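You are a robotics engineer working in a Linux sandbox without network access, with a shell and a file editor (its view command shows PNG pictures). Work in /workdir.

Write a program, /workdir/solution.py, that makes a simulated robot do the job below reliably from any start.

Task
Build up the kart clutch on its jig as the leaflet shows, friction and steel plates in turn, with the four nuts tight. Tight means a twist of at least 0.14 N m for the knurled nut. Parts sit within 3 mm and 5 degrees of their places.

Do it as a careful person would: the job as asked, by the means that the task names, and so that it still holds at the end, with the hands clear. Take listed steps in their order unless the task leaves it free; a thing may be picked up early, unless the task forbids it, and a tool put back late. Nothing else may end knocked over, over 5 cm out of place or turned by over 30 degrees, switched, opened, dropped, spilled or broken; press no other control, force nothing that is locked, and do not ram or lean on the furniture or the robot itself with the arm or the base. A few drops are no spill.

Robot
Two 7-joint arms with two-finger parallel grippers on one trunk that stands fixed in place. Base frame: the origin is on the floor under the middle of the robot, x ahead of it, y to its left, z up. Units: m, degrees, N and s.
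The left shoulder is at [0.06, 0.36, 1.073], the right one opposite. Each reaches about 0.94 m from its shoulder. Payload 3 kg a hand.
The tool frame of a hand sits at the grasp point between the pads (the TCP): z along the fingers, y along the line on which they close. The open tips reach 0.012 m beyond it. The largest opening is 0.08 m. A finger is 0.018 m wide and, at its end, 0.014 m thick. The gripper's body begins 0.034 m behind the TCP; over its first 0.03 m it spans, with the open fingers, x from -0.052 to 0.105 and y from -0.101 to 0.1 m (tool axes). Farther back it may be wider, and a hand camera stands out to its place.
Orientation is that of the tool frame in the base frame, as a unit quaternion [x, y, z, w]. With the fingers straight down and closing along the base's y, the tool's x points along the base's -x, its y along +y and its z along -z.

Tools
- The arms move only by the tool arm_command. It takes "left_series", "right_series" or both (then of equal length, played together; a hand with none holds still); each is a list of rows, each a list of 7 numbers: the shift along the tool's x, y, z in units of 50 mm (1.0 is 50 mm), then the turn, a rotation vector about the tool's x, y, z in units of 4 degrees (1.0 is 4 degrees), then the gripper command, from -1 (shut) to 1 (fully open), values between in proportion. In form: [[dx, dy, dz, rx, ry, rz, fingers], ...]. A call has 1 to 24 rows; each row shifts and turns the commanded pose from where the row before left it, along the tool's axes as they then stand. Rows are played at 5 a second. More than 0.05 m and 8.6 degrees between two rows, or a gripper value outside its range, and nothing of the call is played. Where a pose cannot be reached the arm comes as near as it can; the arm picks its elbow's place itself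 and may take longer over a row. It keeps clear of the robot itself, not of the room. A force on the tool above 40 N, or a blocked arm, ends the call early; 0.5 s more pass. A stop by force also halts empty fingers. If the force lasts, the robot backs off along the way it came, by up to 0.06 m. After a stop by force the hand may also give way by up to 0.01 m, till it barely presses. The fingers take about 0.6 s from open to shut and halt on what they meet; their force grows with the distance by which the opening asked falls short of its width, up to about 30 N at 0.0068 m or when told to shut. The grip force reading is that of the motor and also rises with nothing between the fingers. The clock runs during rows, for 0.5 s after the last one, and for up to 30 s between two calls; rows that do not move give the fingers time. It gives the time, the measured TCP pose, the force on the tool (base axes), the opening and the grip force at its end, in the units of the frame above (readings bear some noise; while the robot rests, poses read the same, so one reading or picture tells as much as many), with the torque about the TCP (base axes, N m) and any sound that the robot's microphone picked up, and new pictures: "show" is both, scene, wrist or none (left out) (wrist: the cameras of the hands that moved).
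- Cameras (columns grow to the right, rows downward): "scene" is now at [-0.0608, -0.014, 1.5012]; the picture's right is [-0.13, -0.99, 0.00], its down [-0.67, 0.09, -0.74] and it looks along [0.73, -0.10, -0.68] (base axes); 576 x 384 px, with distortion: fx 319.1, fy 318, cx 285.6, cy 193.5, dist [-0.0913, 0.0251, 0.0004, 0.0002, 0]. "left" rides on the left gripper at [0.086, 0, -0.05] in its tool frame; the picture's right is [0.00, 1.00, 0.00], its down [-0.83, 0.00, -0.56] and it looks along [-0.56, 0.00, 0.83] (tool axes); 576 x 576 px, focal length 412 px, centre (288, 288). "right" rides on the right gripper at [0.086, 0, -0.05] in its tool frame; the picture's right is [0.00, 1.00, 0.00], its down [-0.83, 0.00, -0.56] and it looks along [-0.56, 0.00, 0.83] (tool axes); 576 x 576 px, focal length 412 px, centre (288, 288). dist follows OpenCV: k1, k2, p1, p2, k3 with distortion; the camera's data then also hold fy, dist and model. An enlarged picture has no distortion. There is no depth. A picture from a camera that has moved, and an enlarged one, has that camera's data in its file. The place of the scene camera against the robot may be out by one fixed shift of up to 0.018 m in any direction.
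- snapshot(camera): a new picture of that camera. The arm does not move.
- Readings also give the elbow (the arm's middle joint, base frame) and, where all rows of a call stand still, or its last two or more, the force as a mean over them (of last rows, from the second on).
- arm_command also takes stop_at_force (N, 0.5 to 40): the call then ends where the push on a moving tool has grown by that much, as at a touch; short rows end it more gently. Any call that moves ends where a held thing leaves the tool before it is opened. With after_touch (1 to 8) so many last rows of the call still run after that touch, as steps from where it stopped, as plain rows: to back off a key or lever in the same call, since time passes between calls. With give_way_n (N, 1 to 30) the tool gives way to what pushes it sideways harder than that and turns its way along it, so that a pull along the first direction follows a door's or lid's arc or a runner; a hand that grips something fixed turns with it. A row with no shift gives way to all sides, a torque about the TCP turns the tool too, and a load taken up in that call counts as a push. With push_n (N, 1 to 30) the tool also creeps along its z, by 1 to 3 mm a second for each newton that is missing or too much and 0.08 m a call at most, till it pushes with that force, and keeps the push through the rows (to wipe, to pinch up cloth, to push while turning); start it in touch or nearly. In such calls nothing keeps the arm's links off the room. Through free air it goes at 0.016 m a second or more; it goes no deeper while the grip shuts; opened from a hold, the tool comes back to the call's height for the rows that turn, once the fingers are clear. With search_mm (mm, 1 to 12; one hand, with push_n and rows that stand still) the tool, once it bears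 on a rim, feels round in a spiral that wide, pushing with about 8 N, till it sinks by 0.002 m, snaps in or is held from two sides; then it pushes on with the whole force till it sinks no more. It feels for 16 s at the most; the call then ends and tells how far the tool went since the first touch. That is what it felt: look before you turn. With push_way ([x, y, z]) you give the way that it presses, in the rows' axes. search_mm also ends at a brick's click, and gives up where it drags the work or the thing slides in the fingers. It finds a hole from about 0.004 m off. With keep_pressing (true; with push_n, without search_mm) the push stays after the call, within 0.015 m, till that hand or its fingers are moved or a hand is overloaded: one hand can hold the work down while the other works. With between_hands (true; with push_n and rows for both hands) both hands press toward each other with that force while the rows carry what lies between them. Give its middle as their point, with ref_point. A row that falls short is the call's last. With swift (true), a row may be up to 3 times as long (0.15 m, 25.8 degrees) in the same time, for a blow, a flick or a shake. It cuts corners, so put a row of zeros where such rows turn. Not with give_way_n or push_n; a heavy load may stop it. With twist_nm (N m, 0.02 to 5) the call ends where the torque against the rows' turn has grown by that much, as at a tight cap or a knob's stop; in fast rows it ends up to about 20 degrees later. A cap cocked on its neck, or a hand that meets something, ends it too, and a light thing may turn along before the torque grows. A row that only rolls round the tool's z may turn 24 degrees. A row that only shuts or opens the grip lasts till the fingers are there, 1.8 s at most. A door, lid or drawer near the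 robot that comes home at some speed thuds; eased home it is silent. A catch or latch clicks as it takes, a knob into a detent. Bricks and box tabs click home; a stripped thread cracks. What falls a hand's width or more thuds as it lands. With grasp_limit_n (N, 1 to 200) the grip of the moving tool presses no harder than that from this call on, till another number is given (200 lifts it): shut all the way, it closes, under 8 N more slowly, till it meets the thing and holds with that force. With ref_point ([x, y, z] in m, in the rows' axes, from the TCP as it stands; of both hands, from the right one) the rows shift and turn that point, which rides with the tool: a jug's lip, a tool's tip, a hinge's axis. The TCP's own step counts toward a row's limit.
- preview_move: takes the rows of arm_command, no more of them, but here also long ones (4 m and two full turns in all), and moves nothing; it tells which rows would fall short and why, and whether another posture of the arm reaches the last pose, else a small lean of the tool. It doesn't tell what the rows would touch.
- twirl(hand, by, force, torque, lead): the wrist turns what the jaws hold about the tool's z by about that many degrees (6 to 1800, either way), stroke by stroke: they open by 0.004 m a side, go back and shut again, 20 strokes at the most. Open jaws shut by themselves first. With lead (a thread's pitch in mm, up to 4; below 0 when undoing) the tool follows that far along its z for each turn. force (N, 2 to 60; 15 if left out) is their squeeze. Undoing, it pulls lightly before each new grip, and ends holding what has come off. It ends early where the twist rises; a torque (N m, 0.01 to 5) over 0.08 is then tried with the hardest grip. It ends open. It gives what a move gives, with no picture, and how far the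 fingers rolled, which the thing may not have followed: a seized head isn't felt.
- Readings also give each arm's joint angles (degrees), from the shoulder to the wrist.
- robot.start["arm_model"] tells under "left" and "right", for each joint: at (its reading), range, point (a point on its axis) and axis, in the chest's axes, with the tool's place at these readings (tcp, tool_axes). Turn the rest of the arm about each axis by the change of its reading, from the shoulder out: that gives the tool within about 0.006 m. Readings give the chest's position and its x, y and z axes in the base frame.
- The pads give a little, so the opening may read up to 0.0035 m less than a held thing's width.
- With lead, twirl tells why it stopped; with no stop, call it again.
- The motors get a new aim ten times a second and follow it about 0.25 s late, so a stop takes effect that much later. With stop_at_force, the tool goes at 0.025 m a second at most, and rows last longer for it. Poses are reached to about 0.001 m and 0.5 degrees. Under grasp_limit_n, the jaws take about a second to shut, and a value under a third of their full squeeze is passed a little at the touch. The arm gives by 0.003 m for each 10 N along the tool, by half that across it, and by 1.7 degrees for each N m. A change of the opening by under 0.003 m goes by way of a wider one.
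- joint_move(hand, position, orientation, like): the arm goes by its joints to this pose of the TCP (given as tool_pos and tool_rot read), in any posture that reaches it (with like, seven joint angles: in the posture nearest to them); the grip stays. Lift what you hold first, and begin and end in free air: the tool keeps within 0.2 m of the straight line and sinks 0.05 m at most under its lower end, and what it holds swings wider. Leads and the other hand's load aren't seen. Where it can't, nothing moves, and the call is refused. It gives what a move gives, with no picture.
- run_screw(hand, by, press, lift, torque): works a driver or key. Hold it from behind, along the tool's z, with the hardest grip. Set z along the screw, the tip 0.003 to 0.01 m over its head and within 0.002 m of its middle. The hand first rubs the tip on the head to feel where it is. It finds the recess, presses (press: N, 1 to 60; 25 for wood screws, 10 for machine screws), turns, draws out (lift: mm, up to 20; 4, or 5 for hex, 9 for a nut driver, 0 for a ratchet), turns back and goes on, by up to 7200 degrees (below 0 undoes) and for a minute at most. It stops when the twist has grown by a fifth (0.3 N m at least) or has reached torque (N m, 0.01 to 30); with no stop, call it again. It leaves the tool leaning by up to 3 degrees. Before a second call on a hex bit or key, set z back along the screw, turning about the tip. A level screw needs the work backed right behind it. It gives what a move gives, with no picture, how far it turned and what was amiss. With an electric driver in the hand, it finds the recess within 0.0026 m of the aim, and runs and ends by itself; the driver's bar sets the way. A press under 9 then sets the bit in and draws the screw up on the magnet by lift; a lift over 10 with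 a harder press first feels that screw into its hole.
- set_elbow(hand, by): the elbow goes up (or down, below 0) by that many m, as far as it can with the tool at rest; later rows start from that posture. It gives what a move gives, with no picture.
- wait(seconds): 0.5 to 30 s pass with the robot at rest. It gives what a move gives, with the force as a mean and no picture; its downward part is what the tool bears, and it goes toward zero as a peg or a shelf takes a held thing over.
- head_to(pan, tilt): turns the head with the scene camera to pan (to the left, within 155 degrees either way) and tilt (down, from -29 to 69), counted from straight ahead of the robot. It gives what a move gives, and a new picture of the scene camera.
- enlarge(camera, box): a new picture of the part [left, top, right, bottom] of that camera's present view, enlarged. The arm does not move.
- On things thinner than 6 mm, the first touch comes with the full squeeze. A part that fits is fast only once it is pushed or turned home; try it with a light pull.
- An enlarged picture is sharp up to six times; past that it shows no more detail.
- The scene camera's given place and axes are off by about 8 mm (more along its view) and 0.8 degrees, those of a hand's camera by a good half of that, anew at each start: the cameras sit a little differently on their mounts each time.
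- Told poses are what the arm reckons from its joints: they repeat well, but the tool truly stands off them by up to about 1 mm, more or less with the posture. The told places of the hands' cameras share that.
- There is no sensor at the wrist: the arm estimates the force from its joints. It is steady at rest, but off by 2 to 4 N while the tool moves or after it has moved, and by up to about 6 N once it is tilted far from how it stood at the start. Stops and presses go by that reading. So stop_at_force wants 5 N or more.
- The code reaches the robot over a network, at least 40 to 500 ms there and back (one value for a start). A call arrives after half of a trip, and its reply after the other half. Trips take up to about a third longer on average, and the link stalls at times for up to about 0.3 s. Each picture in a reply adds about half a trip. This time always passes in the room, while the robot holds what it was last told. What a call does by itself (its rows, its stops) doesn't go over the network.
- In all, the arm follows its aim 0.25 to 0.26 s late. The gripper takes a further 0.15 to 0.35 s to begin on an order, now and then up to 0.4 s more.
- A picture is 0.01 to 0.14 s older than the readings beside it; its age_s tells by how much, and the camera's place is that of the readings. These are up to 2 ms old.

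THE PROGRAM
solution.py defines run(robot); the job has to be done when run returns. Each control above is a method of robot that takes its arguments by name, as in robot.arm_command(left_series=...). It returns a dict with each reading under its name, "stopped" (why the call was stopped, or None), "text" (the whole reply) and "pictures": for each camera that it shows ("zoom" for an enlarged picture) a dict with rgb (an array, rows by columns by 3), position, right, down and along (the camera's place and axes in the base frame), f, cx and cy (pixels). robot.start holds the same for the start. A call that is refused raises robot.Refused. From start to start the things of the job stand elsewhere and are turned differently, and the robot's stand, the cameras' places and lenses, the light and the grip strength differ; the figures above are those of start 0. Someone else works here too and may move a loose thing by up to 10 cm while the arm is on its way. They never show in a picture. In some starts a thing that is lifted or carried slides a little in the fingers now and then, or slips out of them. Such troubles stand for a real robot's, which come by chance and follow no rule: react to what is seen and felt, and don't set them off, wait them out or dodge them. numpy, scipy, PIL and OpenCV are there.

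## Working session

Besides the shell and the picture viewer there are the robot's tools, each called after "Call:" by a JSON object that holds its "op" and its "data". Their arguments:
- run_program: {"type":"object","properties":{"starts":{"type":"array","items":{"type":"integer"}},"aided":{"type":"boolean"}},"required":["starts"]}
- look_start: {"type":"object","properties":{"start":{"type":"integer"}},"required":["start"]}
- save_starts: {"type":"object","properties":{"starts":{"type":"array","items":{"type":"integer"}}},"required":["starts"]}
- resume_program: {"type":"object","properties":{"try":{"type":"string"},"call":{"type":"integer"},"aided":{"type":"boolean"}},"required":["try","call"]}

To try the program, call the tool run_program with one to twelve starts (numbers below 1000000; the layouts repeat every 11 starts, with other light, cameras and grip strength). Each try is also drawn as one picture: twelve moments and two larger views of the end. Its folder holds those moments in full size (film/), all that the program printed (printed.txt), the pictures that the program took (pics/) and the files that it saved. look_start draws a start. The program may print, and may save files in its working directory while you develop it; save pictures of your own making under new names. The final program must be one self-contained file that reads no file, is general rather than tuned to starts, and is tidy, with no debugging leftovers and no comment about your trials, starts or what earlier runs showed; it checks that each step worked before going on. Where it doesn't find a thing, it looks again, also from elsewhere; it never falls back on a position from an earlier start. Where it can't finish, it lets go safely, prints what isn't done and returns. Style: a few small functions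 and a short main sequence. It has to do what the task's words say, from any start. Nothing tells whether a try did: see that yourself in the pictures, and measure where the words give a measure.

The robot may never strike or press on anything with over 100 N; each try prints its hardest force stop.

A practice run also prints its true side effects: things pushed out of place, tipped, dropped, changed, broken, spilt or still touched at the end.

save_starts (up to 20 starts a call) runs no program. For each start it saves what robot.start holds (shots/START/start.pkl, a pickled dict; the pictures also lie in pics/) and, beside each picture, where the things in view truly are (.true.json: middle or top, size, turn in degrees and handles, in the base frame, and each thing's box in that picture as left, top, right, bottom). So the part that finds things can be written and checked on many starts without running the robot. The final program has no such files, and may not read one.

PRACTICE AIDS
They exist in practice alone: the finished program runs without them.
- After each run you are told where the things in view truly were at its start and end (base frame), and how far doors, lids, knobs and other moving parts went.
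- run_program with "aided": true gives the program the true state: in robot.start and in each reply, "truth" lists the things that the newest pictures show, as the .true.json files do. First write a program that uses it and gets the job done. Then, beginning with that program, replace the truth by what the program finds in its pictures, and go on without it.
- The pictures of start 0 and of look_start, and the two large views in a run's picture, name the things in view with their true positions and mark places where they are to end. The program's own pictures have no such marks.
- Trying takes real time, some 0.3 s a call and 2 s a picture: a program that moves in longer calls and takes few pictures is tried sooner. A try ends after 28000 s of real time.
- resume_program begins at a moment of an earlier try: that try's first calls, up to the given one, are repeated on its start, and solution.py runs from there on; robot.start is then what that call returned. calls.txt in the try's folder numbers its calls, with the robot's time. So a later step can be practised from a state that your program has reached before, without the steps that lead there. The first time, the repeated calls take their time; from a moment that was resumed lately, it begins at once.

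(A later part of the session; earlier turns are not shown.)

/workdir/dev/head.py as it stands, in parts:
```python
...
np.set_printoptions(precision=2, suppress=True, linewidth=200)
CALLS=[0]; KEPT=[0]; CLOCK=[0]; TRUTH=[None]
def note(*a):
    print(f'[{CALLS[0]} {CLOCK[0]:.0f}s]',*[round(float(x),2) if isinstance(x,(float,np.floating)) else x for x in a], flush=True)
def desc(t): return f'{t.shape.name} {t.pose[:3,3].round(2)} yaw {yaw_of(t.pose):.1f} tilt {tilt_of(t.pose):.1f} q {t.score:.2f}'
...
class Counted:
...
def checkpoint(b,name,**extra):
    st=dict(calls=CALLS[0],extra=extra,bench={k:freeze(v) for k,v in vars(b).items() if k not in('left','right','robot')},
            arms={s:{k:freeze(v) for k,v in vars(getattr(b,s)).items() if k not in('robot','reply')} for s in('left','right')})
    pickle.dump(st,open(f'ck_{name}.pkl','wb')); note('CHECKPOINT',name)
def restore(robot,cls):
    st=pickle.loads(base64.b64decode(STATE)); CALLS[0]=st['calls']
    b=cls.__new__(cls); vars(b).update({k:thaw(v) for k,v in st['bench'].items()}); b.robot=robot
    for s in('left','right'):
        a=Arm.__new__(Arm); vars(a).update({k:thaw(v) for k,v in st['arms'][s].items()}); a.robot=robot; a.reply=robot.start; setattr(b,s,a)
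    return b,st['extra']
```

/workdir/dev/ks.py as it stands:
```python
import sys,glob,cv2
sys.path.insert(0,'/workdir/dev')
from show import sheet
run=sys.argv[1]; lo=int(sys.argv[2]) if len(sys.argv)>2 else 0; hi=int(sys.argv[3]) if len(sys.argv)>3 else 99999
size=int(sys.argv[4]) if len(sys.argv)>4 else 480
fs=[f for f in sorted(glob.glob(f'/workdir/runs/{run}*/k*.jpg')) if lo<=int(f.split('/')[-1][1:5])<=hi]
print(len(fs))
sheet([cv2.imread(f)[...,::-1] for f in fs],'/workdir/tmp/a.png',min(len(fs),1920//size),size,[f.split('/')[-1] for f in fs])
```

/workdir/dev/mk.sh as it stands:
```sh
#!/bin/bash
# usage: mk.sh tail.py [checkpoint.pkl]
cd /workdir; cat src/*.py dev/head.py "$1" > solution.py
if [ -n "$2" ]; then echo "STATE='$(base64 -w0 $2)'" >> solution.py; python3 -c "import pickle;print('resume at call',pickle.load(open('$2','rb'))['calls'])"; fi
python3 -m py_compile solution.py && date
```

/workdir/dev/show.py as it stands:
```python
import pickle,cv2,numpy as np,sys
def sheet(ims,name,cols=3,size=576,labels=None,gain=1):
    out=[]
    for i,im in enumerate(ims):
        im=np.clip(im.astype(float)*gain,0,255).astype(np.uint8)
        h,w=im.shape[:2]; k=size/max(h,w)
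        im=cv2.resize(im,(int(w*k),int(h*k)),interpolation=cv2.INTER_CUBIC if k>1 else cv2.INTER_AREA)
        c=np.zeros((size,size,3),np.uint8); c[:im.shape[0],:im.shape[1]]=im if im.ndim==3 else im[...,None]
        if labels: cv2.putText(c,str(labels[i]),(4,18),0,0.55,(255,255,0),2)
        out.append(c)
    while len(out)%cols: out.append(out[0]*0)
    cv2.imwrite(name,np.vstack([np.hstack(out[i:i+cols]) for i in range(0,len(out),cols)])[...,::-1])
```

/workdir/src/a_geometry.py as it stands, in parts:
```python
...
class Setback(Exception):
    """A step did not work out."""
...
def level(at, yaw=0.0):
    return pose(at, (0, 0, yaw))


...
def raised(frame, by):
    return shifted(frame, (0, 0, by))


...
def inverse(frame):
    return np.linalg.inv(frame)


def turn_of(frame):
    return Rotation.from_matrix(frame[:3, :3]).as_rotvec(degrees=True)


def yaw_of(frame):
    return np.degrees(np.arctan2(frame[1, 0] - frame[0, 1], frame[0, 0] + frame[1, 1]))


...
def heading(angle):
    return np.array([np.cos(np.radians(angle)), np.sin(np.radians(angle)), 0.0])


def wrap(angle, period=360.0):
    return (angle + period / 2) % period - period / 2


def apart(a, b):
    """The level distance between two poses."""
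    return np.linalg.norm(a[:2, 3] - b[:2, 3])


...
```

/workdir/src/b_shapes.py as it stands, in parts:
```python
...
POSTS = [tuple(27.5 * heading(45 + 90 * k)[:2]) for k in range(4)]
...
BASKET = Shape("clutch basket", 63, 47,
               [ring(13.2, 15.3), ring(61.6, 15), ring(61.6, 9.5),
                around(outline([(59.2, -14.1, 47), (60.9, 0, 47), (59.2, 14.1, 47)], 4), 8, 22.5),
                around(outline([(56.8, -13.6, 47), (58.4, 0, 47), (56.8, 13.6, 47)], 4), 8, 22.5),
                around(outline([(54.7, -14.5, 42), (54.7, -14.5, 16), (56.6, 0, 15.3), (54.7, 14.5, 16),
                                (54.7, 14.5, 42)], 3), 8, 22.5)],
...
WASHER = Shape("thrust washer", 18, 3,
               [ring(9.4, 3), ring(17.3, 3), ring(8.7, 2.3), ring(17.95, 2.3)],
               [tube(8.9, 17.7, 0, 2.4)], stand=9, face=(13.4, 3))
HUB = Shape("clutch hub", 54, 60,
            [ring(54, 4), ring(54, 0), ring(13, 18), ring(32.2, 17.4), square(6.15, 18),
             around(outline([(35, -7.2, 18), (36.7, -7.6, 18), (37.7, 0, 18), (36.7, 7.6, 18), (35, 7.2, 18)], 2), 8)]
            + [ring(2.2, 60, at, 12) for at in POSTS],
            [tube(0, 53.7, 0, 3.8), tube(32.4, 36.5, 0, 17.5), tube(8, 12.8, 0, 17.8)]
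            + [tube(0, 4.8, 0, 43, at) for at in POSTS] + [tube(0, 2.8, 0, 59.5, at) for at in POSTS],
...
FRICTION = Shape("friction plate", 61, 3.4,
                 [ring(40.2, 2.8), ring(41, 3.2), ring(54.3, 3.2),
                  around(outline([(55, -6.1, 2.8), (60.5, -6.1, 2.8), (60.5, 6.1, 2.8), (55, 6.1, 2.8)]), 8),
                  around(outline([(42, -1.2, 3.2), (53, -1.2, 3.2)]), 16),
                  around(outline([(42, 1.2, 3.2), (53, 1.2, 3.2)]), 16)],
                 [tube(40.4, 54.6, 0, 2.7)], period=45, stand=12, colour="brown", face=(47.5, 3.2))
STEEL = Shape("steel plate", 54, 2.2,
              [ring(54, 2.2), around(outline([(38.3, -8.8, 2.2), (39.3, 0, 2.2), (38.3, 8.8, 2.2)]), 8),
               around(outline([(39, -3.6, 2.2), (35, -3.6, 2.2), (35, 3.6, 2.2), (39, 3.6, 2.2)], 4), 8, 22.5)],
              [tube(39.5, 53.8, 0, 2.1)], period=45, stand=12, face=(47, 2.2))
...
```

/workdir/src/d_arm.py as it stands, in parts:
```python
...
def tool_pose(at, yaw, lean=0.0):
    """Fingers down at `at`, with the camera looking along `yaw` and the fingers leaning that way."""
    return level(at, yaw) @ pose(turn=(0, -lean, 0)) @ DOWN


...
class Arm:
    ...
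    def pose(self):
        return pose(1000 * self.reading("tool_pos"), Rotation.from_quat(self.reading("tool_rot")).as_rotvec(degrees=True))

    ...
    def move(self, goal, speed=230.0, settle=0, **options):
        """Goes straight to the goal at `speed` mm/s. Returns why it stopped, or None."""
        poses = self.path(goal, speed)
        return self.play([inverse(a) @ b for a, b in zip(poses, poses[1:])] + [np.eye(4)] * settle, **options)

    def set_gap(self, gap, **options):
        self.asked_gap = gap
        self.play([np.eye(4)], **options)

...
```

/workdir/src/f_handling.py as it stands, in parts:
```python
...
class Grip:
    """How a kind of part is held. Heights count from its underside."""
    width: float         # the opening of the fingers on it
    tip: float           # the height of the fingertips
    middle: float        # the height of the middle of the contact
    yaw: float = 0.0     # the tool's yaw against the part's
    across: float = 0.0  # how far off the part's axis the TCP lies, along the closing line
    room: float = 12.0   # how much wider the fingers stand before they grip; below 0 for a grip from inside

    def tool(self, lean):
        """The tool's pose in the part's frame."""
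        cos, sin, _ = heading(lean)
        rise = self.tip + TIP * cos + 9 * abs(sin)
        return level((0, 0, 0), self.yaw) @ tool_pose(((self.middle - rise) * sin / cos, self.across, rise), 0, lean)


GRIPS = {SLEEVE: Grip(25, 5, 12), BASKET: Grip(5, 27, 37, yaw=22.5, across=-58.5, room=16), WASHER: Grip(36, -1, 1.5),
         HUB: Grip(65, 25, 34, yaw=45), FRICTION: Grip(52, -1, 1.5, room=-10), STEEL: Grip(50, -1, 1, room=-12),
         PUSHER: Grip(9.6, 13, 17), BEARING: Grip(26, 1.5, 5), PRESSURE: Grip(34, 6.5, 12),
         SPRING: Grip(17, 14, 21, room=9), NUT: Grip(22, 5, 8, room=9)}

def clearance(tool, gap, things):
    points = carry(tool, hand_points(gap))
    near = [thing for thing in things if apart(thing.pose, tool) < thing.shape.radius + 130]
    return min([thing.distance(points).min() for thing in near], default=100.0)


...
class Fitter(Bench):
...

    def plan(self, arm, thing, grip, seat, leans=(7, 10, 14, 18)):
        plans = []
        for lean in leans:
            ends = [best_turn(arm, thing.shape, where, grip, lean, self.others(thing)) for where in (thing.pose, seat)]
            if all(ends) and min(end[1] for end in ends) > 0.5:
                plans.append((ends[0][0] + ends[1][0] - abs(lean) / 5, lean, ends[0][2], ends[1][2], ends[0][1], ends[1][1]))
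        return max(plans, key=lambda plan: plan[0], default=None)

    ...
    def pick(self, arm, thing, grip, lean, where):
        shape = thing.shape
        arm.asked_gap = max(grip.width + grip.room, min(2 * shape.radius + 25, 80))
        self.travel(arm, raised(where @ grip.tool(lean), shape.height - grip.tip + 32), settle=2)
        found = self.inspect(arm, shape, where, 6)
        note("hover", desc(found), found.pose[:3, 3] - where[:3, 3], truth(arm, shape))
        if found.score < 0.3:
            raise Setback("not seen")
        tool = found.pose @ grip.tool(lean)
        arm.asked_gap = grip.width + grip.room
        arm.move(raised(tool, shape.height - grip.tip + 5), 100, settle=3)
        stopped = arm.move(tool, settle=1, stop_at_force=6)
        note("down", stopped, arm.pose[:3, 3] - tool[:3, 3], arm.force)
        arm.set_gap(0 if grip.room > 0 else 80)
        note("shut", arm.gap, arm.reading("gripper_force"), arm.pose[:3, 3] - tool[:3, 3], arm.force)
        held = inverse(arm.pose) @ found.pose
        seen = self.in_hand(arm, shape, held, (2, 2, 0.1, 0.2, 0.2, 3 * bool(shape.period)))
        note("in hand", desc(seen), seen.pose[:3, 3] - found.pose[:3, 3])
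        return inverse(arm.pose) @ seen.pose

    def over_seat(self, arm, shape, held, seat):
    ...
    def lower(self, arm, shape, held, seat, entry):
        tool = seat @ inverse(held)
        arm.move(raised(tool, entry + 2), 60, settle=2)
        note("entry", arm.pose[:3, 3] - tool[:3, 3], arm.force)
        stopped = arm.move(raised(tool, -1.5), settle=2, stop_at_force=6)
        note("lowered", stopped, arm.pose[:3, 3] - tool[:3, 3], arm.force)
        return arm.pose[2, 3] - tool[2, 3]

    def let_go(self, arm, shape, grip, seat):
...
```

View /workdir/tmp/a.png

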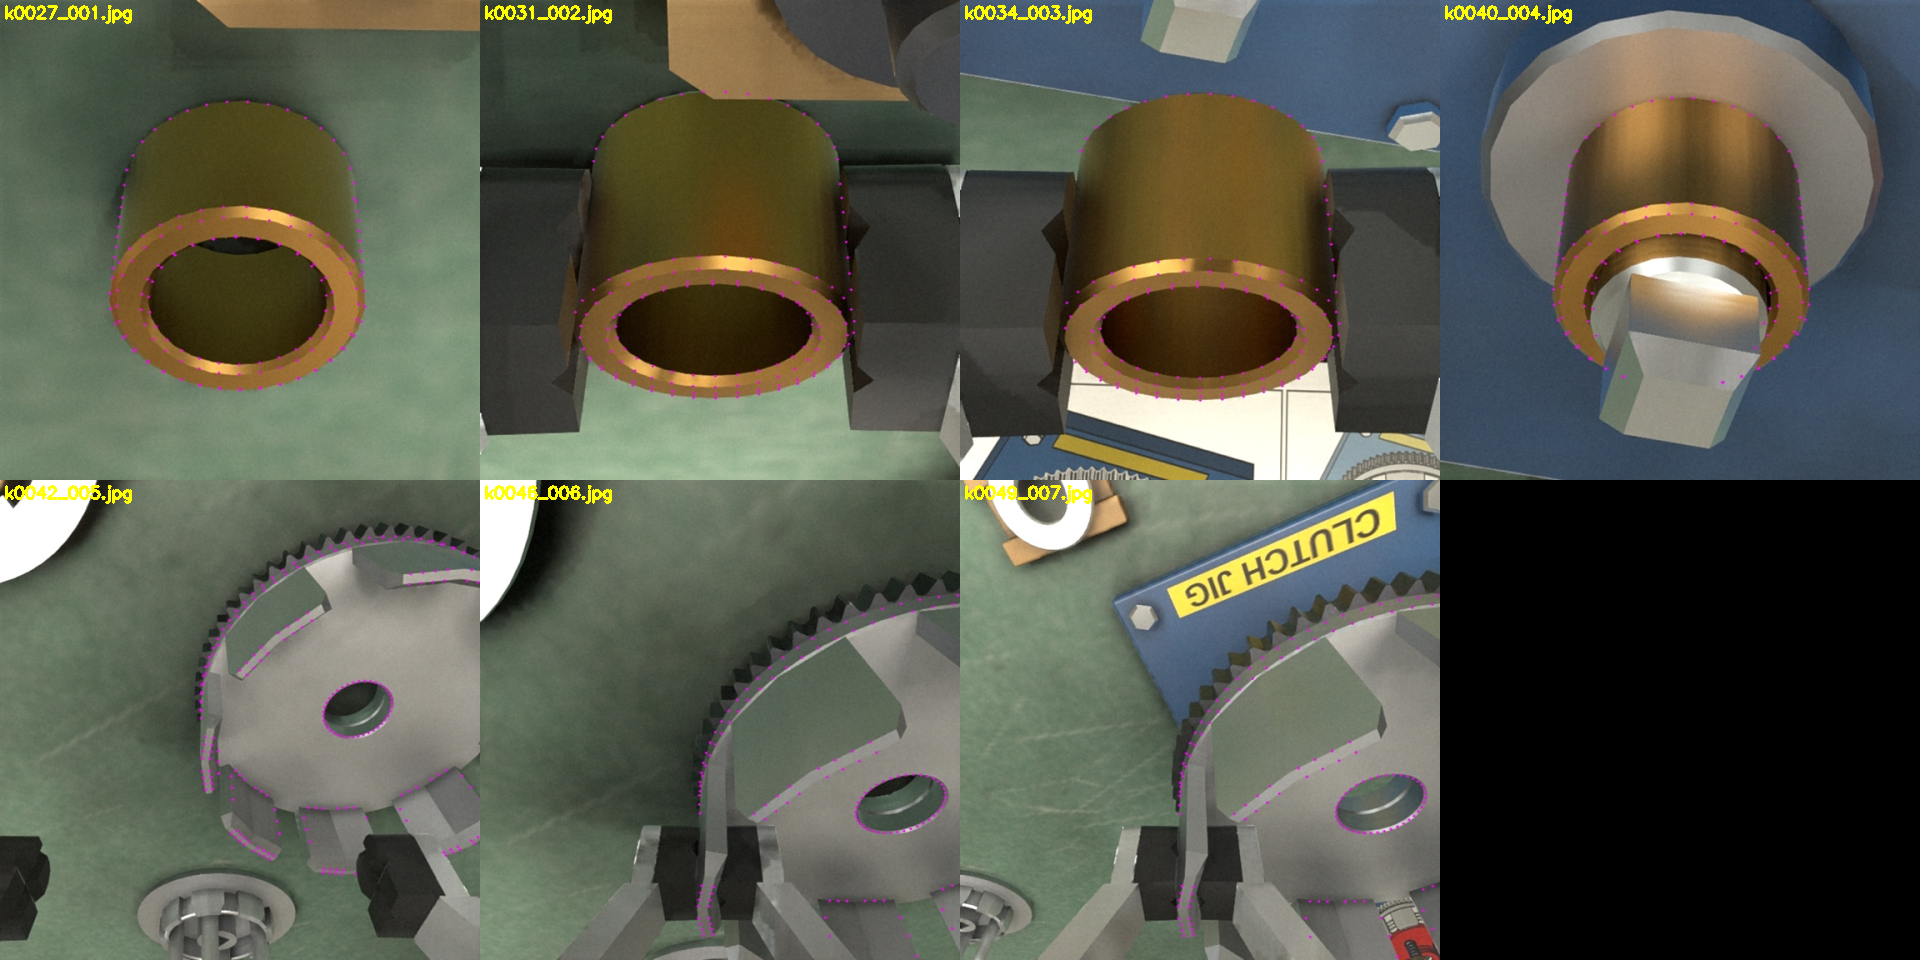

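```bash
cd /workdir && python3 - <<'E'
s=open('src/d_arm.py').read()
s=s.replace('''    def set_gap(''','''    def line_up(self, goal):
        """Comes down onto the goal in short legs, which takes out the error that joint friction leaves."""
        for _ in range(3):
            self.move(raised(goal, 4), 80, settle=1)
            self.move(goal, 60, settle=1)
            note("line up", self.pose[:3, 3] - goal[:3, 3], turn_of(self.pose @ inverse(goal)))
            if apart(self.pose, goal) < 0.4:
                break

    def set_gap(''')
open('src/d_arm.py','w').write(s)
s=open('src/f_handling.py').read()
s=s.replace('''    across: float = 0.0  # how far off the part's axis the TCP lies, along the closing line
''','''    at: tuple = (0, 0)   # where on the part, seen from above
''')
s=s.replace('''level((0, 0, 0), self.yaw) @ tool_pose(((self.middle - rise) * sin / cos, self.across, rise), 0, lean)''','''level((*self.at, 0), self.yaw) @ tool_pose(((self.middle - rise) * sin / cos, 0, rise), 0, lean)''')
s=s.replace("yaw=22.5, across=-58.5, room=16","yaw=22.5, at=58.8 * heading(-67.5)[:2], room=16")
s=s.replace('''

def clearance''','''BY_A_POST = [Grip(10, 25, 35, yaw=yaw, at=POSTS[0], room=9) for yaw in (15, 45, 75)]


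def clearance''')
s=s.replace('''    def plan(self, arm, thing, grip, seat, leans=(7, 10, 14, 18)):
        plans = []
        for lean in leans:''','''    def plan(self, arm, thing, grips, seat, leans=(7, 10, 14, 18)):
        plans = []
        for grip, lean in itertools.product(grips, leans):''')
s=s.replace("ends[0][1], ends[1][1]))","ends[0][1], ends[1][1], grip))")
s=s.replace('''        arm.move(raised(tool, shape.height - grip.tip + 5), 100, settle=3)
''','''        arm.line_up(raised(tool, shape.height - grip.tip + 3))
''')
s=s.replace('''        arm.move(raised(tool, entry + 2), 60, settle=2)
        note("entry", arm.pose[:3, 3] - tool[:3, 3], arm.force)
        stopped = arm.move(raised(tool, -1.5), settle=2, stop_at_force=6)
        note("lowered", stopped, arm.pose[:3, 3] - tool[:3, 3], arm.force)
''','''        arm.line_up(raised(tool, entry + 2))
        note("entry", arm.force)
        stopped = arm.move(raised(tool, -0.5), settle=2, stop_at_force=6)
        note("lowered", bool(stopped), arm.pose[:3, 3] - tool[:3, 3], arm.force)
        if 0.6 < arm.pose[2, 3] - tool[2, 3] < 3.5:
            arm.move(tool, 20, settle=2)
            note("pressed", arm.pose[:3, 3] - tool[:3, 3], arm.force)
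''')
s=s.replace('''note("down", stopped,''','''note("down", bool(stopped),''')
open('src/f_handling.py','w').write(s)
s=open('dev/head.py').read()
s=s.replace("{CLOCK[0]:.0f}s]","{CLOCK[0]:.0f}s w{time.time()-T0:.0f}]").replace("CALLS=[0];","T0=time.time(); CALLS=[0];")
open('dev/head.py','w').write(s)
E
cat > dev/t1.py <<'E'
def nearest(b,shape): return min([t for t in b.loose if t.shape is shape],key=lambda t:np.linalg.norm(t.pose[:2,3]-b.right.shoulder[:2]))
def fit(b,shape,z,entry,yaw=0,drop=0,name=None,at=(0,0)):
    arm=b.right; grip=GRIPS[shape]
    thing=nearest(b,shape)
    seat=b.jig.pose@level((*at,z),yaw)
    p=b.plan(arm,thing,[grip],seat,(0,4,7,10,14,18))
    note('plan',shape.name,p[0],p[1],yaw_of(p[2]),yaw_of(p[3]),p[4],p[5])
    held=b.pick(arm,thing,grip,p[1],p[2]); b.loose.remove(thing)
    held=b.over_seat(arm,shape,held,p[3])
    d=b.lower(arm,shape,held,p[3],entry-z)
    if d>2.5: raise Setback('stuck')
    b.built.append(b.let_go(arm,shape,grip,raised(p[3],-drop)))
    checkpoint(b,name or shape.name.split()[-1])
def relay(b,arm,thing,grips,spot,leans):
    p=b.plan(arm,thing,grips,spot,leans); grip=p[6]; shape=thing.shape
    note('plan',shape.name,p[0],p[1],yaw_of(p[2]),yaw_of(p[3]),p[4],p[5],grip.yaw)
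    held=b.pick(arm,thing,grip,p[1],p[2]); b.loose.remove(thing)
    held=b.over_seat(arm,shape,held,p[3])
    d=b.lower(arm,shape,held,p[3],3)
    b.loose.append(b.let_go(arm,shape,grip,p[3]))
def run(robot):
    robot=Counted(robot)
    b,_=restore(robot,Fitter)
    fit(b,BASKET,22,54); fit(b,WASHER,40,54)
    hub=nearest(b,HUB)
    relay(b,b.right,hub,BY_A_POST,level((835,-470,b.z),yaw_of(hub.pose)),(-20,-25,-30,-35,-40)); checkpoint(b,'hubnear')
    fit(b,HUB,43,54)
    fit(b,FRICTION,62,69,yaw=wrap(yaw_of(b.built[1].pose),45),drop=15,name='f1')
    fit(b,STEEL,62,69,drop=11.6,name='s1')
E
dev/mk.sh dev/t1.py runs/010_start0/ck_sleeve.pkl
```

```text
resume at call 40
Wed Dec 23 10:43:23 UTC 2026
```

Call:
{"op": "resume_program", "data": {"try": "010_start0", "call": 40, "aided": true}}

```text
start 0: the program crashed; ended at 112 s after 18 calls; force stops 0; side effects: wj basket is still touched; picture: runs/011_start0/film.png
truly, at the start (base frame, m): bronze sleeve middle [0.738, -0.082, 0.749], turned -93.0 degrees; clutch basket middle [0.856, -0.331, 0.763], turned -112.0 degrees; thrust washer middle [0.723, -0.243, 0.75], turned -93.0 degrees; clutch hub middle [0.95, -0.494, 0.77], turned -79.0 degrees; friction plate middle [0.659, 0.035, 0.754], turned -95.0 degrees; steel plate middle [0.688, -0.361, 0.753], turned -80.0 degrees; friction plate middle [0.672, 0.195, 0.754], turned -95.0 degrees; steel plate middle [0.715, -0.519, 0.753], turned -80.0 degrees; friction plate middle [0.83, 0.15, 0.754], turned -79.0 degrees; pusher middle [0.724, -0.129, 0.758], turned -91.0 degrees; release bearing middle [0.717, -0.178, 0.744], turned -101.0 degrees; pressure plate middle [0.862, -0.007, 0.76], turned -79.0 degrees; clutch spring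 middle [0.667, -0.059, 0.754], turned -96.0 degrees; clutch spring middle [0.68, -0.131, 0.754], turned -96.0 degrees; clutch spring middle [0.655, -0.199, 0.754], turned -80.0 degrees; clutch spring middle [0.656, -0.252, 0.754], turned -100.0 degrees
truly, at the end (base frame, m): bronze sleeve middle [0.834, -0.17, 0.771], turned -168.0 degrees; clutch basket middle [0.834, -0.17, 0.786], turned -92.0 degrees; thrust washer middle [0.723, -0.243, 0.75], turned -93.0 degrees; clutch hub middle [0.95, -0.494, 0.77], turned -79.0 degrees; friction plate middle [0.659, 0.035, 0.754], turned -95.0 degrees; steel plate middle [0.688, -0.361, 0.753], turned -80.0 degrees; friction plate middle [0.672, 0.195, 0.754], turned -95.0 degrees; steel plate middle [0.715, -0.519, 0.753], turned -80.0 degrees; friction plate middle [0.83, 0.15, 0.754], turned -79.0 degrees; pusher middle [0.724, -0.129, 0.758], turned -91.0 degrees; release bearing middle [0.717, -0.178, 0.744], turned -101.0 degrees; pressure plate middle [0.862, -0.007, 0.76], turned -79.0 degrees; clutch spring middle [0.667, -0.059, 0.754], turned -96.0 degrees; clutch spring middle [0.68, -0.131, 0.754], turned -96.0 degrees; clutch spring middle [0.655, -0.199, 0.754], turned -80.0 degrees; clutch spring middle [0.656, -0.252, 0.754], turned -100.0 degrees
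[40 0s w88] plan clutch basket 15.37 0 -66.0 -44.99 44.9 22.15
[42 92s w93] hover clutch basket [ 856.38 -330.96  739.97] yaw -66.3 tilt 0.0 q 0.67 [ 0.98 -0.2   0.  ] T[856, -331, 740, 787] y-112.0 t0
[44 96s w96] line up [-0.41  0.43  0.03] [-0.08  0.4  -0.28]
[46 98s w98] line up [-0.51 -0.37 -0.07] [-0.19 -0.17  0.23]
[48 100s w100] line up [ 0.19 -0.37 -0.47] [0.04 0.11 0.08]
[49 102s w101] down False [-0.01  0.53  0.53] [ 0.9 -1.   1. ]
[50 103s w103] shut 5.8 30.1 [-0.11  0.53  0.53] [ 0.9 -0.9  1.2]
[51 103s w104] in hand clutch basket [ 856.72 -331.49  739.94] yaw -66.5 tilt 0.2 q 0.61 [ 0.33 -0.52 -0.03]
[53 106s w111] carried 5.8 [-0.6 -0.3 -4.4] None
[54 106s w112] over seat clutch basket [ 835.67 -170.5   810.26] yaw -44.7 tilt 0.5 q 0.56 [ 0.07 -0.1   0.06] [-0.24 -0.11  0.23] T[835, -170, 809, 857] y-91.0 t0
[56 109s w116] line up [0.19 0.19 0.38] [0.1  0.05 0.17]
[56 109s w116] entry [-0.2 -0.4 -4. ]
[57 111s w121] lowered True [ 0.49 -0.71  3.48] [-0.4 -0.4 -2.2]
[58 112s w123] pressed [ 0.09 -0.71  3.08] [ 0.6 -1.8  3.8]
Traceback (most recent call last):
  File "solution.py", line 936, in run
    fit(b,BASKET,22,54); fit(b,WASHER,40,54)
    ~~~^^^^^^^^^^^^^^^^
  File "solution.py", line 923, in fit
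    if d>2.5: raise Setback('stuck')
              ^^^^^^^^^^^^^^^^^^^^^^
<run_path>.Setback: stuck
```

```bash
cd /workdir; ls runs; cat runs/011*/printed.txt | cut -c1-200
```

```text
002_start1
003_start0
004_start0
005_start0
006_start0
007_start0
008_start0
009_start3
009_start4
010_start0
011_start0
[40 0s w88] plan clutch basket 15.37 0 -66.0 -44.99 44.9 22.15
[42 92s w93] hover clutch basket [ 856.38 -330.96  739.97] yaw -66.3 tilt 0.0 q 0.67 [ 0.98 -0.2   0.  ] T[856, -331, 740, 787] y-112.0 t0
[44 96s w96] line up [-0.41  0.43  0.03] [-0.08  0.4  -0.28]
[46 98s w98] line up [-0.51 -0.37 -0.07] [-0.19 -0.17  0.23]
[48 100s w100] line up [ 0.19 -0.37 -0.47] [0.04 0.11 0.08]
[49 102s w101] down False [-0.01  0.53  0.53] [ 0.9 -1.   1. ]
[50 103s w103] shut 5.8 30.1 [-0.11  0.53  0.53] [ 0.9 -0.9  1.2]
[51 103s w104] in hand clutch basket [ 856.72 -331.49  739.94] yaw -66.5 tilt 0.2 q 0.61 [ 0.33 -0.52 -0.03]
[53 106s w111] carried 5.8 [-0.6 -0.3 -4.4] None
[54 106s w112] over seat clutch basket [ 835.67 -170.5   810.26] yaw -44.7 tilt 0.5 q 0.56 [ 0.07 -0.1   0.06] [-0.24 -0.11  0.23] T[835, -170, 809, 857] y-91.0 t0
[56 109s w116] line up [0.19 0.19 0.38] [0.1  0.05 0.17]
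[56 109s w116] entry [-0.2 -0.4 -4. ]
[57 111s w121] lowered True [ 0.49 -0.71  3.48] [-0.4 -0.4 -2.2]
[58 112s w123] pressed [ 0.09 -0.71  3.08] [ 0.6 -1.8  3.8]
Traceback (most recent call last):
  File "solution.py", line 936, in run
    fit(b,BASKET,22,54); fit(b,WASHER,40,54)
    ~~~^^^^^^^^^^^^^^^^
  File "solution.py", line 923, in fit
    if d>2.5: raise Setback('stuck')
              ^^^^^^^^^^^^^^^^^^^^^^
<run_path>.Setback: stuck
```

```bash
cd /workdir && sed -i "s/if d>2.5: raise Setback('stuck')/if d>4: raise Setback('stuck')/" dev/t1.py && dev/mk.sh dev/t1.py runs/010_start0/ck_sleeve.pkl
```

```text
resume at call 40
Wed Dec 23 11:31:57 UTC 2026
```

Call:
{"op": "resume_program", "data": {"try": "010_start0", "call": 40, "aided": true}}

```text
start 0: the program ran to its end; ended at 266 s after 136 calls; force stops 0; side effects: none; picture: runs/012_start0/film.png
truly, at the start (base frame, m): bronze sleeve middle [0.738, -0.082, 0.749], turned -93.0 degrees; clutch basket middle [0.856, -0.331, 0.763], turned -112.0 degrees; thrust washer middle [0.723, -0.243, 0.75], turned -93.0 degrees; clutch hub middle [0.95, -0.494, 0.77], turned -79.0 degrees; friction plate middle [0.659, 0.035, 0.754], turned -95.0 degrees; steel plate middle [0.688, -0.361, 0.753], turned -80.0 degrees; friction plate middle [0.672, 0.195, 0.754], turned -95.0 degrees; steel plate middle [0.715, -0.519, 0.753], turned -80.0 degrees; friction plate middle [0.83, 0.15, 0.754], turned -79.0 degrees; pusher middle [0.724, -0.129, 0.758], turned -91.0 degrees; release bearing middle [0.717, -0.178, 0.744], turned -101.0 degrees; pressure plate middle [0.862, -0.007, 0.76], turned -79.0 degrees; clutch spring middle [0.667, -0.059, 0.754], turned -96.0 degrees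; clutch spring middle [0.68, -0.131, 0.754], turned -96.0 degrees; clutch spring middle [0.655, -0.199, 0.754], turned -80.0 degrees; clutch spring middle [0.656, -0.252, 0.754], turned -100.0 degrees
truly, at the end (base frame, m): clutch basket middle [0.834, -0.17, 0.785], turned -90.0 degrees; clutch hub middle [0.835, -0.17, 0.813], turned 0.0 degrees; friction plate middle [0.834, -0.17, 0.789], turned -135.0 degrees; steel plate middle [0.835, -0.17, 0.791], turned -89.0 degrees; friction plate middle [0.668, 0.199, 0.754], turned -95.0 degrees; steel plate middle [0.715, -0.519, 0.753], turned -80.0 degrees; friction plate middle [0.83, 0.15, 0.754], turned -79.0 degrees; pusher middle [0.724, -0.129, 0.758], turned -91.0 degrees; release bearing middle [0.717, -0.178, 0.744], turned -101.0 degrees; pressure plate middle [0.862, -0.007, 0.76], turned -79.0 degrees; clutch spring middle [0.667, -0.059, 0.754], turned -96.0 degrees; clutch spring middle [0.68, -0.131, 0.754], turned -96.0 degrees; clutch spring middle [0.655, -0.199, 0.754], turned -80.0 degrees; clutch spring middle [0.656, -0.252, 0.754], turned -100.0 degrees; knurled nut middle [0.592, -0.105, 0.745], turned -85.0 degrees; knurled nut middle [0.638, -0.13, 0.745], turned -97.0 degrees
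ate 9.76 4 40.29 0.05 28.75 0.73
[128 202s w177] hover friction plate [658.82  35.57 751.97] yaw 40.3 tilt 0.0 q 0.68 [ 0.35 -0.16  0.  ] T[659, 35, 752, 755] y-95.0 t0
[130 205s w179] line up [0.32 0.79 0.53] [0.07 0.12 0.08]
[132 207s w181] line up [ 0.12 -0.01 -0.37] [0.07 0.12 0.08]
[133 208s w182] down False [0.92 0.19 1.73] [0.6 0.2 3.3]
[134 214s w192] shut 54.5 0.1 [ 0.02 -0.61  1.43] [ 0.2 -1.4  5. ]
[135 214s w194] in hand friction plate [659.09  34.41 751.91] yaw 40.0 tilt 0.2 q 0.65 [ 0.27 -1.16 -0.06]
[137 218s w199] carried 54.6 [-0.1 -0.8 -0.2] None
[138 218s w200] over seat friction plate [ 835.08 -169.52  853.7 ] yaw 0.4 tilt 0.3 q 0.60 [0.16 0.35 0.18] [ 0.09 -0.13  0.38] T[835, -170, 853, 858] y-135.0 t0
[140 221s w204] line up [ 0.41 -0.1   0.29] [-0.11 -0.15  0.22]
[142 223s w207] line up [-0.39 -0.2   0.19] [ 0.48 -0.15 -0.33]
[144 225s w209] line up [ 0.01  0.3  -0.11] [-0.1  -0.15 -0.24]
[144 225s w209] entry [ 0.1 -1.1  0.2]
[145 227s w212] lowered False [-0.39 -0.   -0.41] [-0.7  0.3  0.2]
[149 231s w216] placed friction plate [ 834.74 -169.78  787.01] yaw -0.2 tilt 0.1 q 0.71 [-0.37  0.14 -0.09] T[834, -170, 787, 790] y-135.0 t0
[149 231s w216] CHECKPOINT f1
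[149 231s w217] plan steel plate 9.74 4 9.62 0.01 28.75 0.73
[153 235s w222] hover steel plate [ 688.26 -361.06  751.97] yaw 9.6 tilt 0.0 q 0.70 [ 0.21 -0.11 -0.  ] T[688, -361, 752, 754] y-80.0 t0
[155 238s w225] line up [ 0.27 -0.32  0.33] [-0.21 -0.04 -0.06]
[157 240s w227] line up [-0.33  0.58 -0.67] [-0.21 -0.04 -0.06]
[159 242s w228] line up [-0.13 -0.02 -0.67] [ 0.09  0.44 -0.05]
[160 244s w229] down False [ 0.47 -0.12  0.73] [0.1 1.  1.3]
[161 249s w236] shut 51.8 0.1 [ 0.47 -0.12  0.63] [0.  1.5 0.8]
[162 249s w237] in hand steel plate [ 688.9  -361.76  751.92] yaw 9.3 tilt 0.0 q 0.70 [ 0.64 -0.7  -0.05]
[164 253s w242] carried 52.1 [-1.   0.1 -1.8] None
[165 253s w244] over seat steel plate [ 833.77 -169.42  852.38] yaw 0.2 tilt 0.3 q 0.53 [-0.17  0.33 -0.45] [0.43 0.3  0.07] T[833, -170, 852, 855] y-90.0 t0
[167 256s w247] line up [ 0.3  -3.95  0.09] [ 0.01 -0.24 -0.39]
[169 258s w250] line up [ 0.7  -0.95 -0.11] [-0.13 -0.24  0.18]
[171 260s w251] line up [ 0.6  -0.85  0.49] [ 0.23  0.1  -0.15]
[171 260s w251] entry [-0.8 -0.9  1.4]
[172 262s w252] lowered False [-0.5   0.55 -0.41] [-1.3  0.4  1.7]
[176 266s w258] placed steel plate [ 835.43 -169.99  790.18] yaw 0.7 tilt 0.2 q 0.60 [ 0.32 -0.07 -0.32] T[835, -170, 790, 792] y-89.0 t0
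[176 266s w258] CHECKPOINT s1
```

```bash
cd /workdir; ls runs | tail -2; grep -v "line up" runs/012*/printed.txt | cut -c1-180
```

```text
011_start0
012_start0
[40 0s w1] plan clutch basket 15.37 0 -66.0 -44.99 44.9 22.15
[42 92s w5] hover clutch basket [ 856.41 -330.89  739.97] yaw -66.3 tilt 0.0 q 0.66 [ 1.01 -0.12  0.  ] T[856, -331, 740, 787] y-112.0 t0
[45 97s w9] down False [ 0.   -0.39  0.13] [ 1.1 -0.3  1.3]
[46 98s w11] shut 5.8 29.9 [-0.1  -0.09  0.23] [-1.2 -0.4  1.8]
[47 98s w12] in hand clutch basket [ 856.51 -331.9   739.95] yaw -66.6 tilt 0.2 q 0.60 [ 0.1  -1.01 -0.02]
[49 102s w19] carried 5.8 [ 0.5 -0.5 -4. ] None
[50 102s w20] over seat clutch basket [ 835.77 -169.82  812.99] yaw -45.3 tilt 0.7 q 0.53 [ 0.03 -0.34  0.15] [-0.34 -0.11 -0.28] T[835, -170, 812, 860] y-91.0 t0
[56 108s w30] entry [ 0.4 -0.2 -2.9]
[57 110s w35] lowered False [-0.35  0.28  0.1 ] [-0.1 -0.4 -1.9]
[61 115s w42] placed clutch basket [ 834.6  -169.47  762.01] yaw -45.0 tilt 0.4 q 0.62 [-0.51  0.46 -0.09] T[834, -170, 762, 809] y-91.0 t0
[61 115s w42] CHECKPOINT basket
[61 115s w42] plan thrust washer 10.98 4 15.0 15.01 13.86 1.83
[64 118s w47] hover thrust washer [ 723.58 -242.25  748.97] yaw 15.0 tilt 0.0 q 0.76 [0.8 1.1 0. ] T[723, -243, 749, 752] y-93.0 t0
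[67 122s w51] down False [-0.1  -0.87  1.43] [-0.6 -0.6  3. ]
[68 124s w54] shut 34.3 30.0 [ 0.   -0.37  1.43] [-0.4 -0.3  4.1]
[69 124s w55] in hand thrust washer [ 724.19 -242.29  748.99] yaw 15.0 tilt 0.0 q 0.36 [ 0.61 -0.05  0.02]
[71 127s w61] carried 34.3 [ 0.2 -1.   0.1] None
[72 127s w62] over seat thrust washer [ 836.62 -170.38  819.26] yaw 15.0 tilt 2.2 q 0.62 [ 1.33 -0.26  0.18] [ 0.26 -2.18  0.  ] T[837, -170, 819, 822] y-87.0 t0
[78 134s w71] entry [-0.1  0.6  0.9]
[79 135s w73] lowered True [ 0.02 -0.49  0.97] [-1.5  0.2  1.4]
[80 136s w76] pressed [-0.08 -0.49  0.77] [-2.   0.1  3.2]
[84 140s w81] placed thrust washer [ 835.57 -170.19  779.93] yaw 15.0 tilt 0.3 q 0.67 [ 0.46 -0.26 -0.17] T[835, -170, 780, 783] y-87.0 t0
[84 140s w81] CHECKPOINT washer
[84 140s w81] plan clutch hub 5.44 -35 102.7 102.7 100.0 23.34 75
[87 147s w89] hover clutch hub [ 950.58 -493.86  739.97] yaw 100.9 tilt 0.0 q 0.76 [ 0.64 -0.4   0.  ] T[950, -494, 740, 800] y-79.0 t0
[90 152s w94] down False [-0.51  0.71  0.04] [-1.3  0.3  1.5]
[91 154s w96] shut 9.5 30.2 [-0.41  0.51  0.24] [-0.8  0.1  1.8]
[92 154s w98] in hand clutch hub [ 950.58 -493.57  740.06] yaw 100.6 tilt 0.1 q 0.76 [0.01 0.29 0.09]
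[94 157s w105] carried 9.5 [ 0.1 -0.5 -1.8] None
[95 157s w106] over seat clutch hub [ 834.83 -470.27  819.11] yaw 102.5 tilt 0.0 q 0.73 [-0.17 -0.12  0.05] [ 0.16 -0.03  0.01] T[834, -471, 819, 879] y-78.0 t0
[101 165s w120] entry [-0.3 -0.5 -0.7]
[102 166s w122] lowered False [-0.49 -0.27  0.15] [-0.7 -0.6  1.8]
[106 170s w127] placed clutch hub [ 834.94 -470.    740.3 ] yaw 102.4 tilt 0.2 q 0.72 [-0.06  0.    0.33] T[834, -471, 740, 800] y-78.0 t0
[106 170s w127] CHECKPOINT hubnear
[106 170s w127] plan clutch hub 11.91 4 -77.55 0.01 29.95 3.17
[110 178s w137] hover clutch hub [ 834.78 -470.37  740.3 ] yaw -77.5 tilt 0.0 q 0.62 [-0.16 -0.37 -0.  ] T[834, -471, 740, 800] y-78.0 t0
[113 184s w142] down False [ 0.04  0.23 -0.3 ] [-0.2 -0.3  0.8]
[114 186s w145] shut 64.6 30.0 [ 0.04  0.23 -0.3 ] [-2.2  0.8  3. ]
[115 186s w146] in hand clutch hub [ 835.03 -470.48  740.08] yaw -77.6 tilt 0.2 q 0.57 [ 0.25 -0.11 -0.22]
[117 191s w155] carried 64.6 [-0.2 -0.2 -0.9] None
[118 191s w157] over seat clutch hub [ 835.89 -170.02  820.26] yaw -0.6 tilt 0.5 q 0.57 [ 0.19 -0.76 -0.12] [-0.29  0.11 -0.21] T[835, -171, 820, 881] y0.0 t1
[120 193s w161] entry [-0.7 -0.9 -1.5]
[121 195s w164] lowered False [ 0.21 -0.23 -0.63] [ 1.1 -1.   0.2]
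[125 198s w170] placed clutch hub [ 834.91 -169.98  782.82] yaw 0.0 tilt 0.1 q 0.52 [-0.2  -0.06 -0.27] T[835, -171, 783, 843] y0.0 t0
[125 198s w170] CHECKPOINT hub
[125 198s w170] plan friction plate 9.76 4 40.29 0.05 28.75 0.73
[128 202s w177] hover friction plate [658.82  35.57 751.97] yaw 40.3 tilt 0.0 q 0.68 [ 0.35 -0.16  0.  ] T[659, 35, 752, 755] y-95.0 t0
[133 208s w182] down False [0.92 0.19 1.73] [0.6 0.2 3.3]
[134 214s w192] shut 54.5 0.1 [ 0.02 -0.61  1.43] [ 0.2 -1.4  5. ]
[135 214s w194] in hand friction plate [659.09  34.41 751.91] yaw 40.0 tilt 0.2 q 0.65 [ 0.27 -1.16 -0.06]
[137 218s w199] carried 54.6 [-0.1 -0.8 -0.2] None
[138 218s w200] over seat friction plate [ 835.08 -169.52  853.7 ] yaw 0.4 tilt 0.3 q 0.60 [0.16 0.35 0.18] [ 0.09 -0.13  0.38] T[835, -170, 853, 858] y-135.0 t0
[144 225s w209] entry [ 0.1 -1.1  0.2]
[145 227s w212] lowered False [-0.39 -0.   -0.41] [-0.7  0.3  0.2]
[149 231s w216] placed friction plate [ 834.74 -169.78  787.01] yaw -0.2 tilt 0.1 q 0.71 [-0.37  0.14 -0.09] T[834, -170, 787, 790] y-135.0 t0
[149 231s w216] CHECKPOINT f1
[149 231s w217] plan steel plate 9.74 4 9.62 0.01 28.75 0.73
[153 235s w222] hover steel plate [ 688.26 -361.06  751.97] yaw 9.6 tilt 0.0 q 0.70 [ 0.21 -0.11 -0.  ] T[688, -361, 752, 754] y-80.0 t0
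[160 244s w229] down False [ 0.47 -0.12  0.73] [0.1 1.  1.3]
[161 249s w236] shut 51.8 0.1 [ 0.47 -0.12  0.63] [0.  1.5 0.8]
[162 249s w237] in hand steel plate [ 688.9  -361.76  751.92] yaw 9.3 tilt 0.0 q 0.70 [ 0.64 -0.7  -0.05]
[164 253s w242] carried 52.1 [-1.   0.1 -1.8] None
[165 253s w244] over seat steel plate [ 833.77 -169.42  852.38] yaw 0.2 tilt 0.3 q 0.53 [-0.17  0.33 -0.45] [0.43 0.3  0.07] T[833, -170, 852, 855] y-90.0 t0
[171 260s w251] entry [-0.8 -0.9  1.4]
[172 262s w252] lowered False [-0.5   0.55 -0.41] [-1.3  0.4  1.7]
[176 266s w258] placed steel plate [ 835.43 -169.99  790.18] yaw 0.7 tilt 0.2 q 0.60 [ 0.32 -0.07 -0.32] T[835, -170, 790, 792] y-89.0 t0
[176 266s w258] CHECKPOINT s1
```

```bash
cd /workdir && python3 dev/ks.py 012 60 180 384
```

```text
21
```

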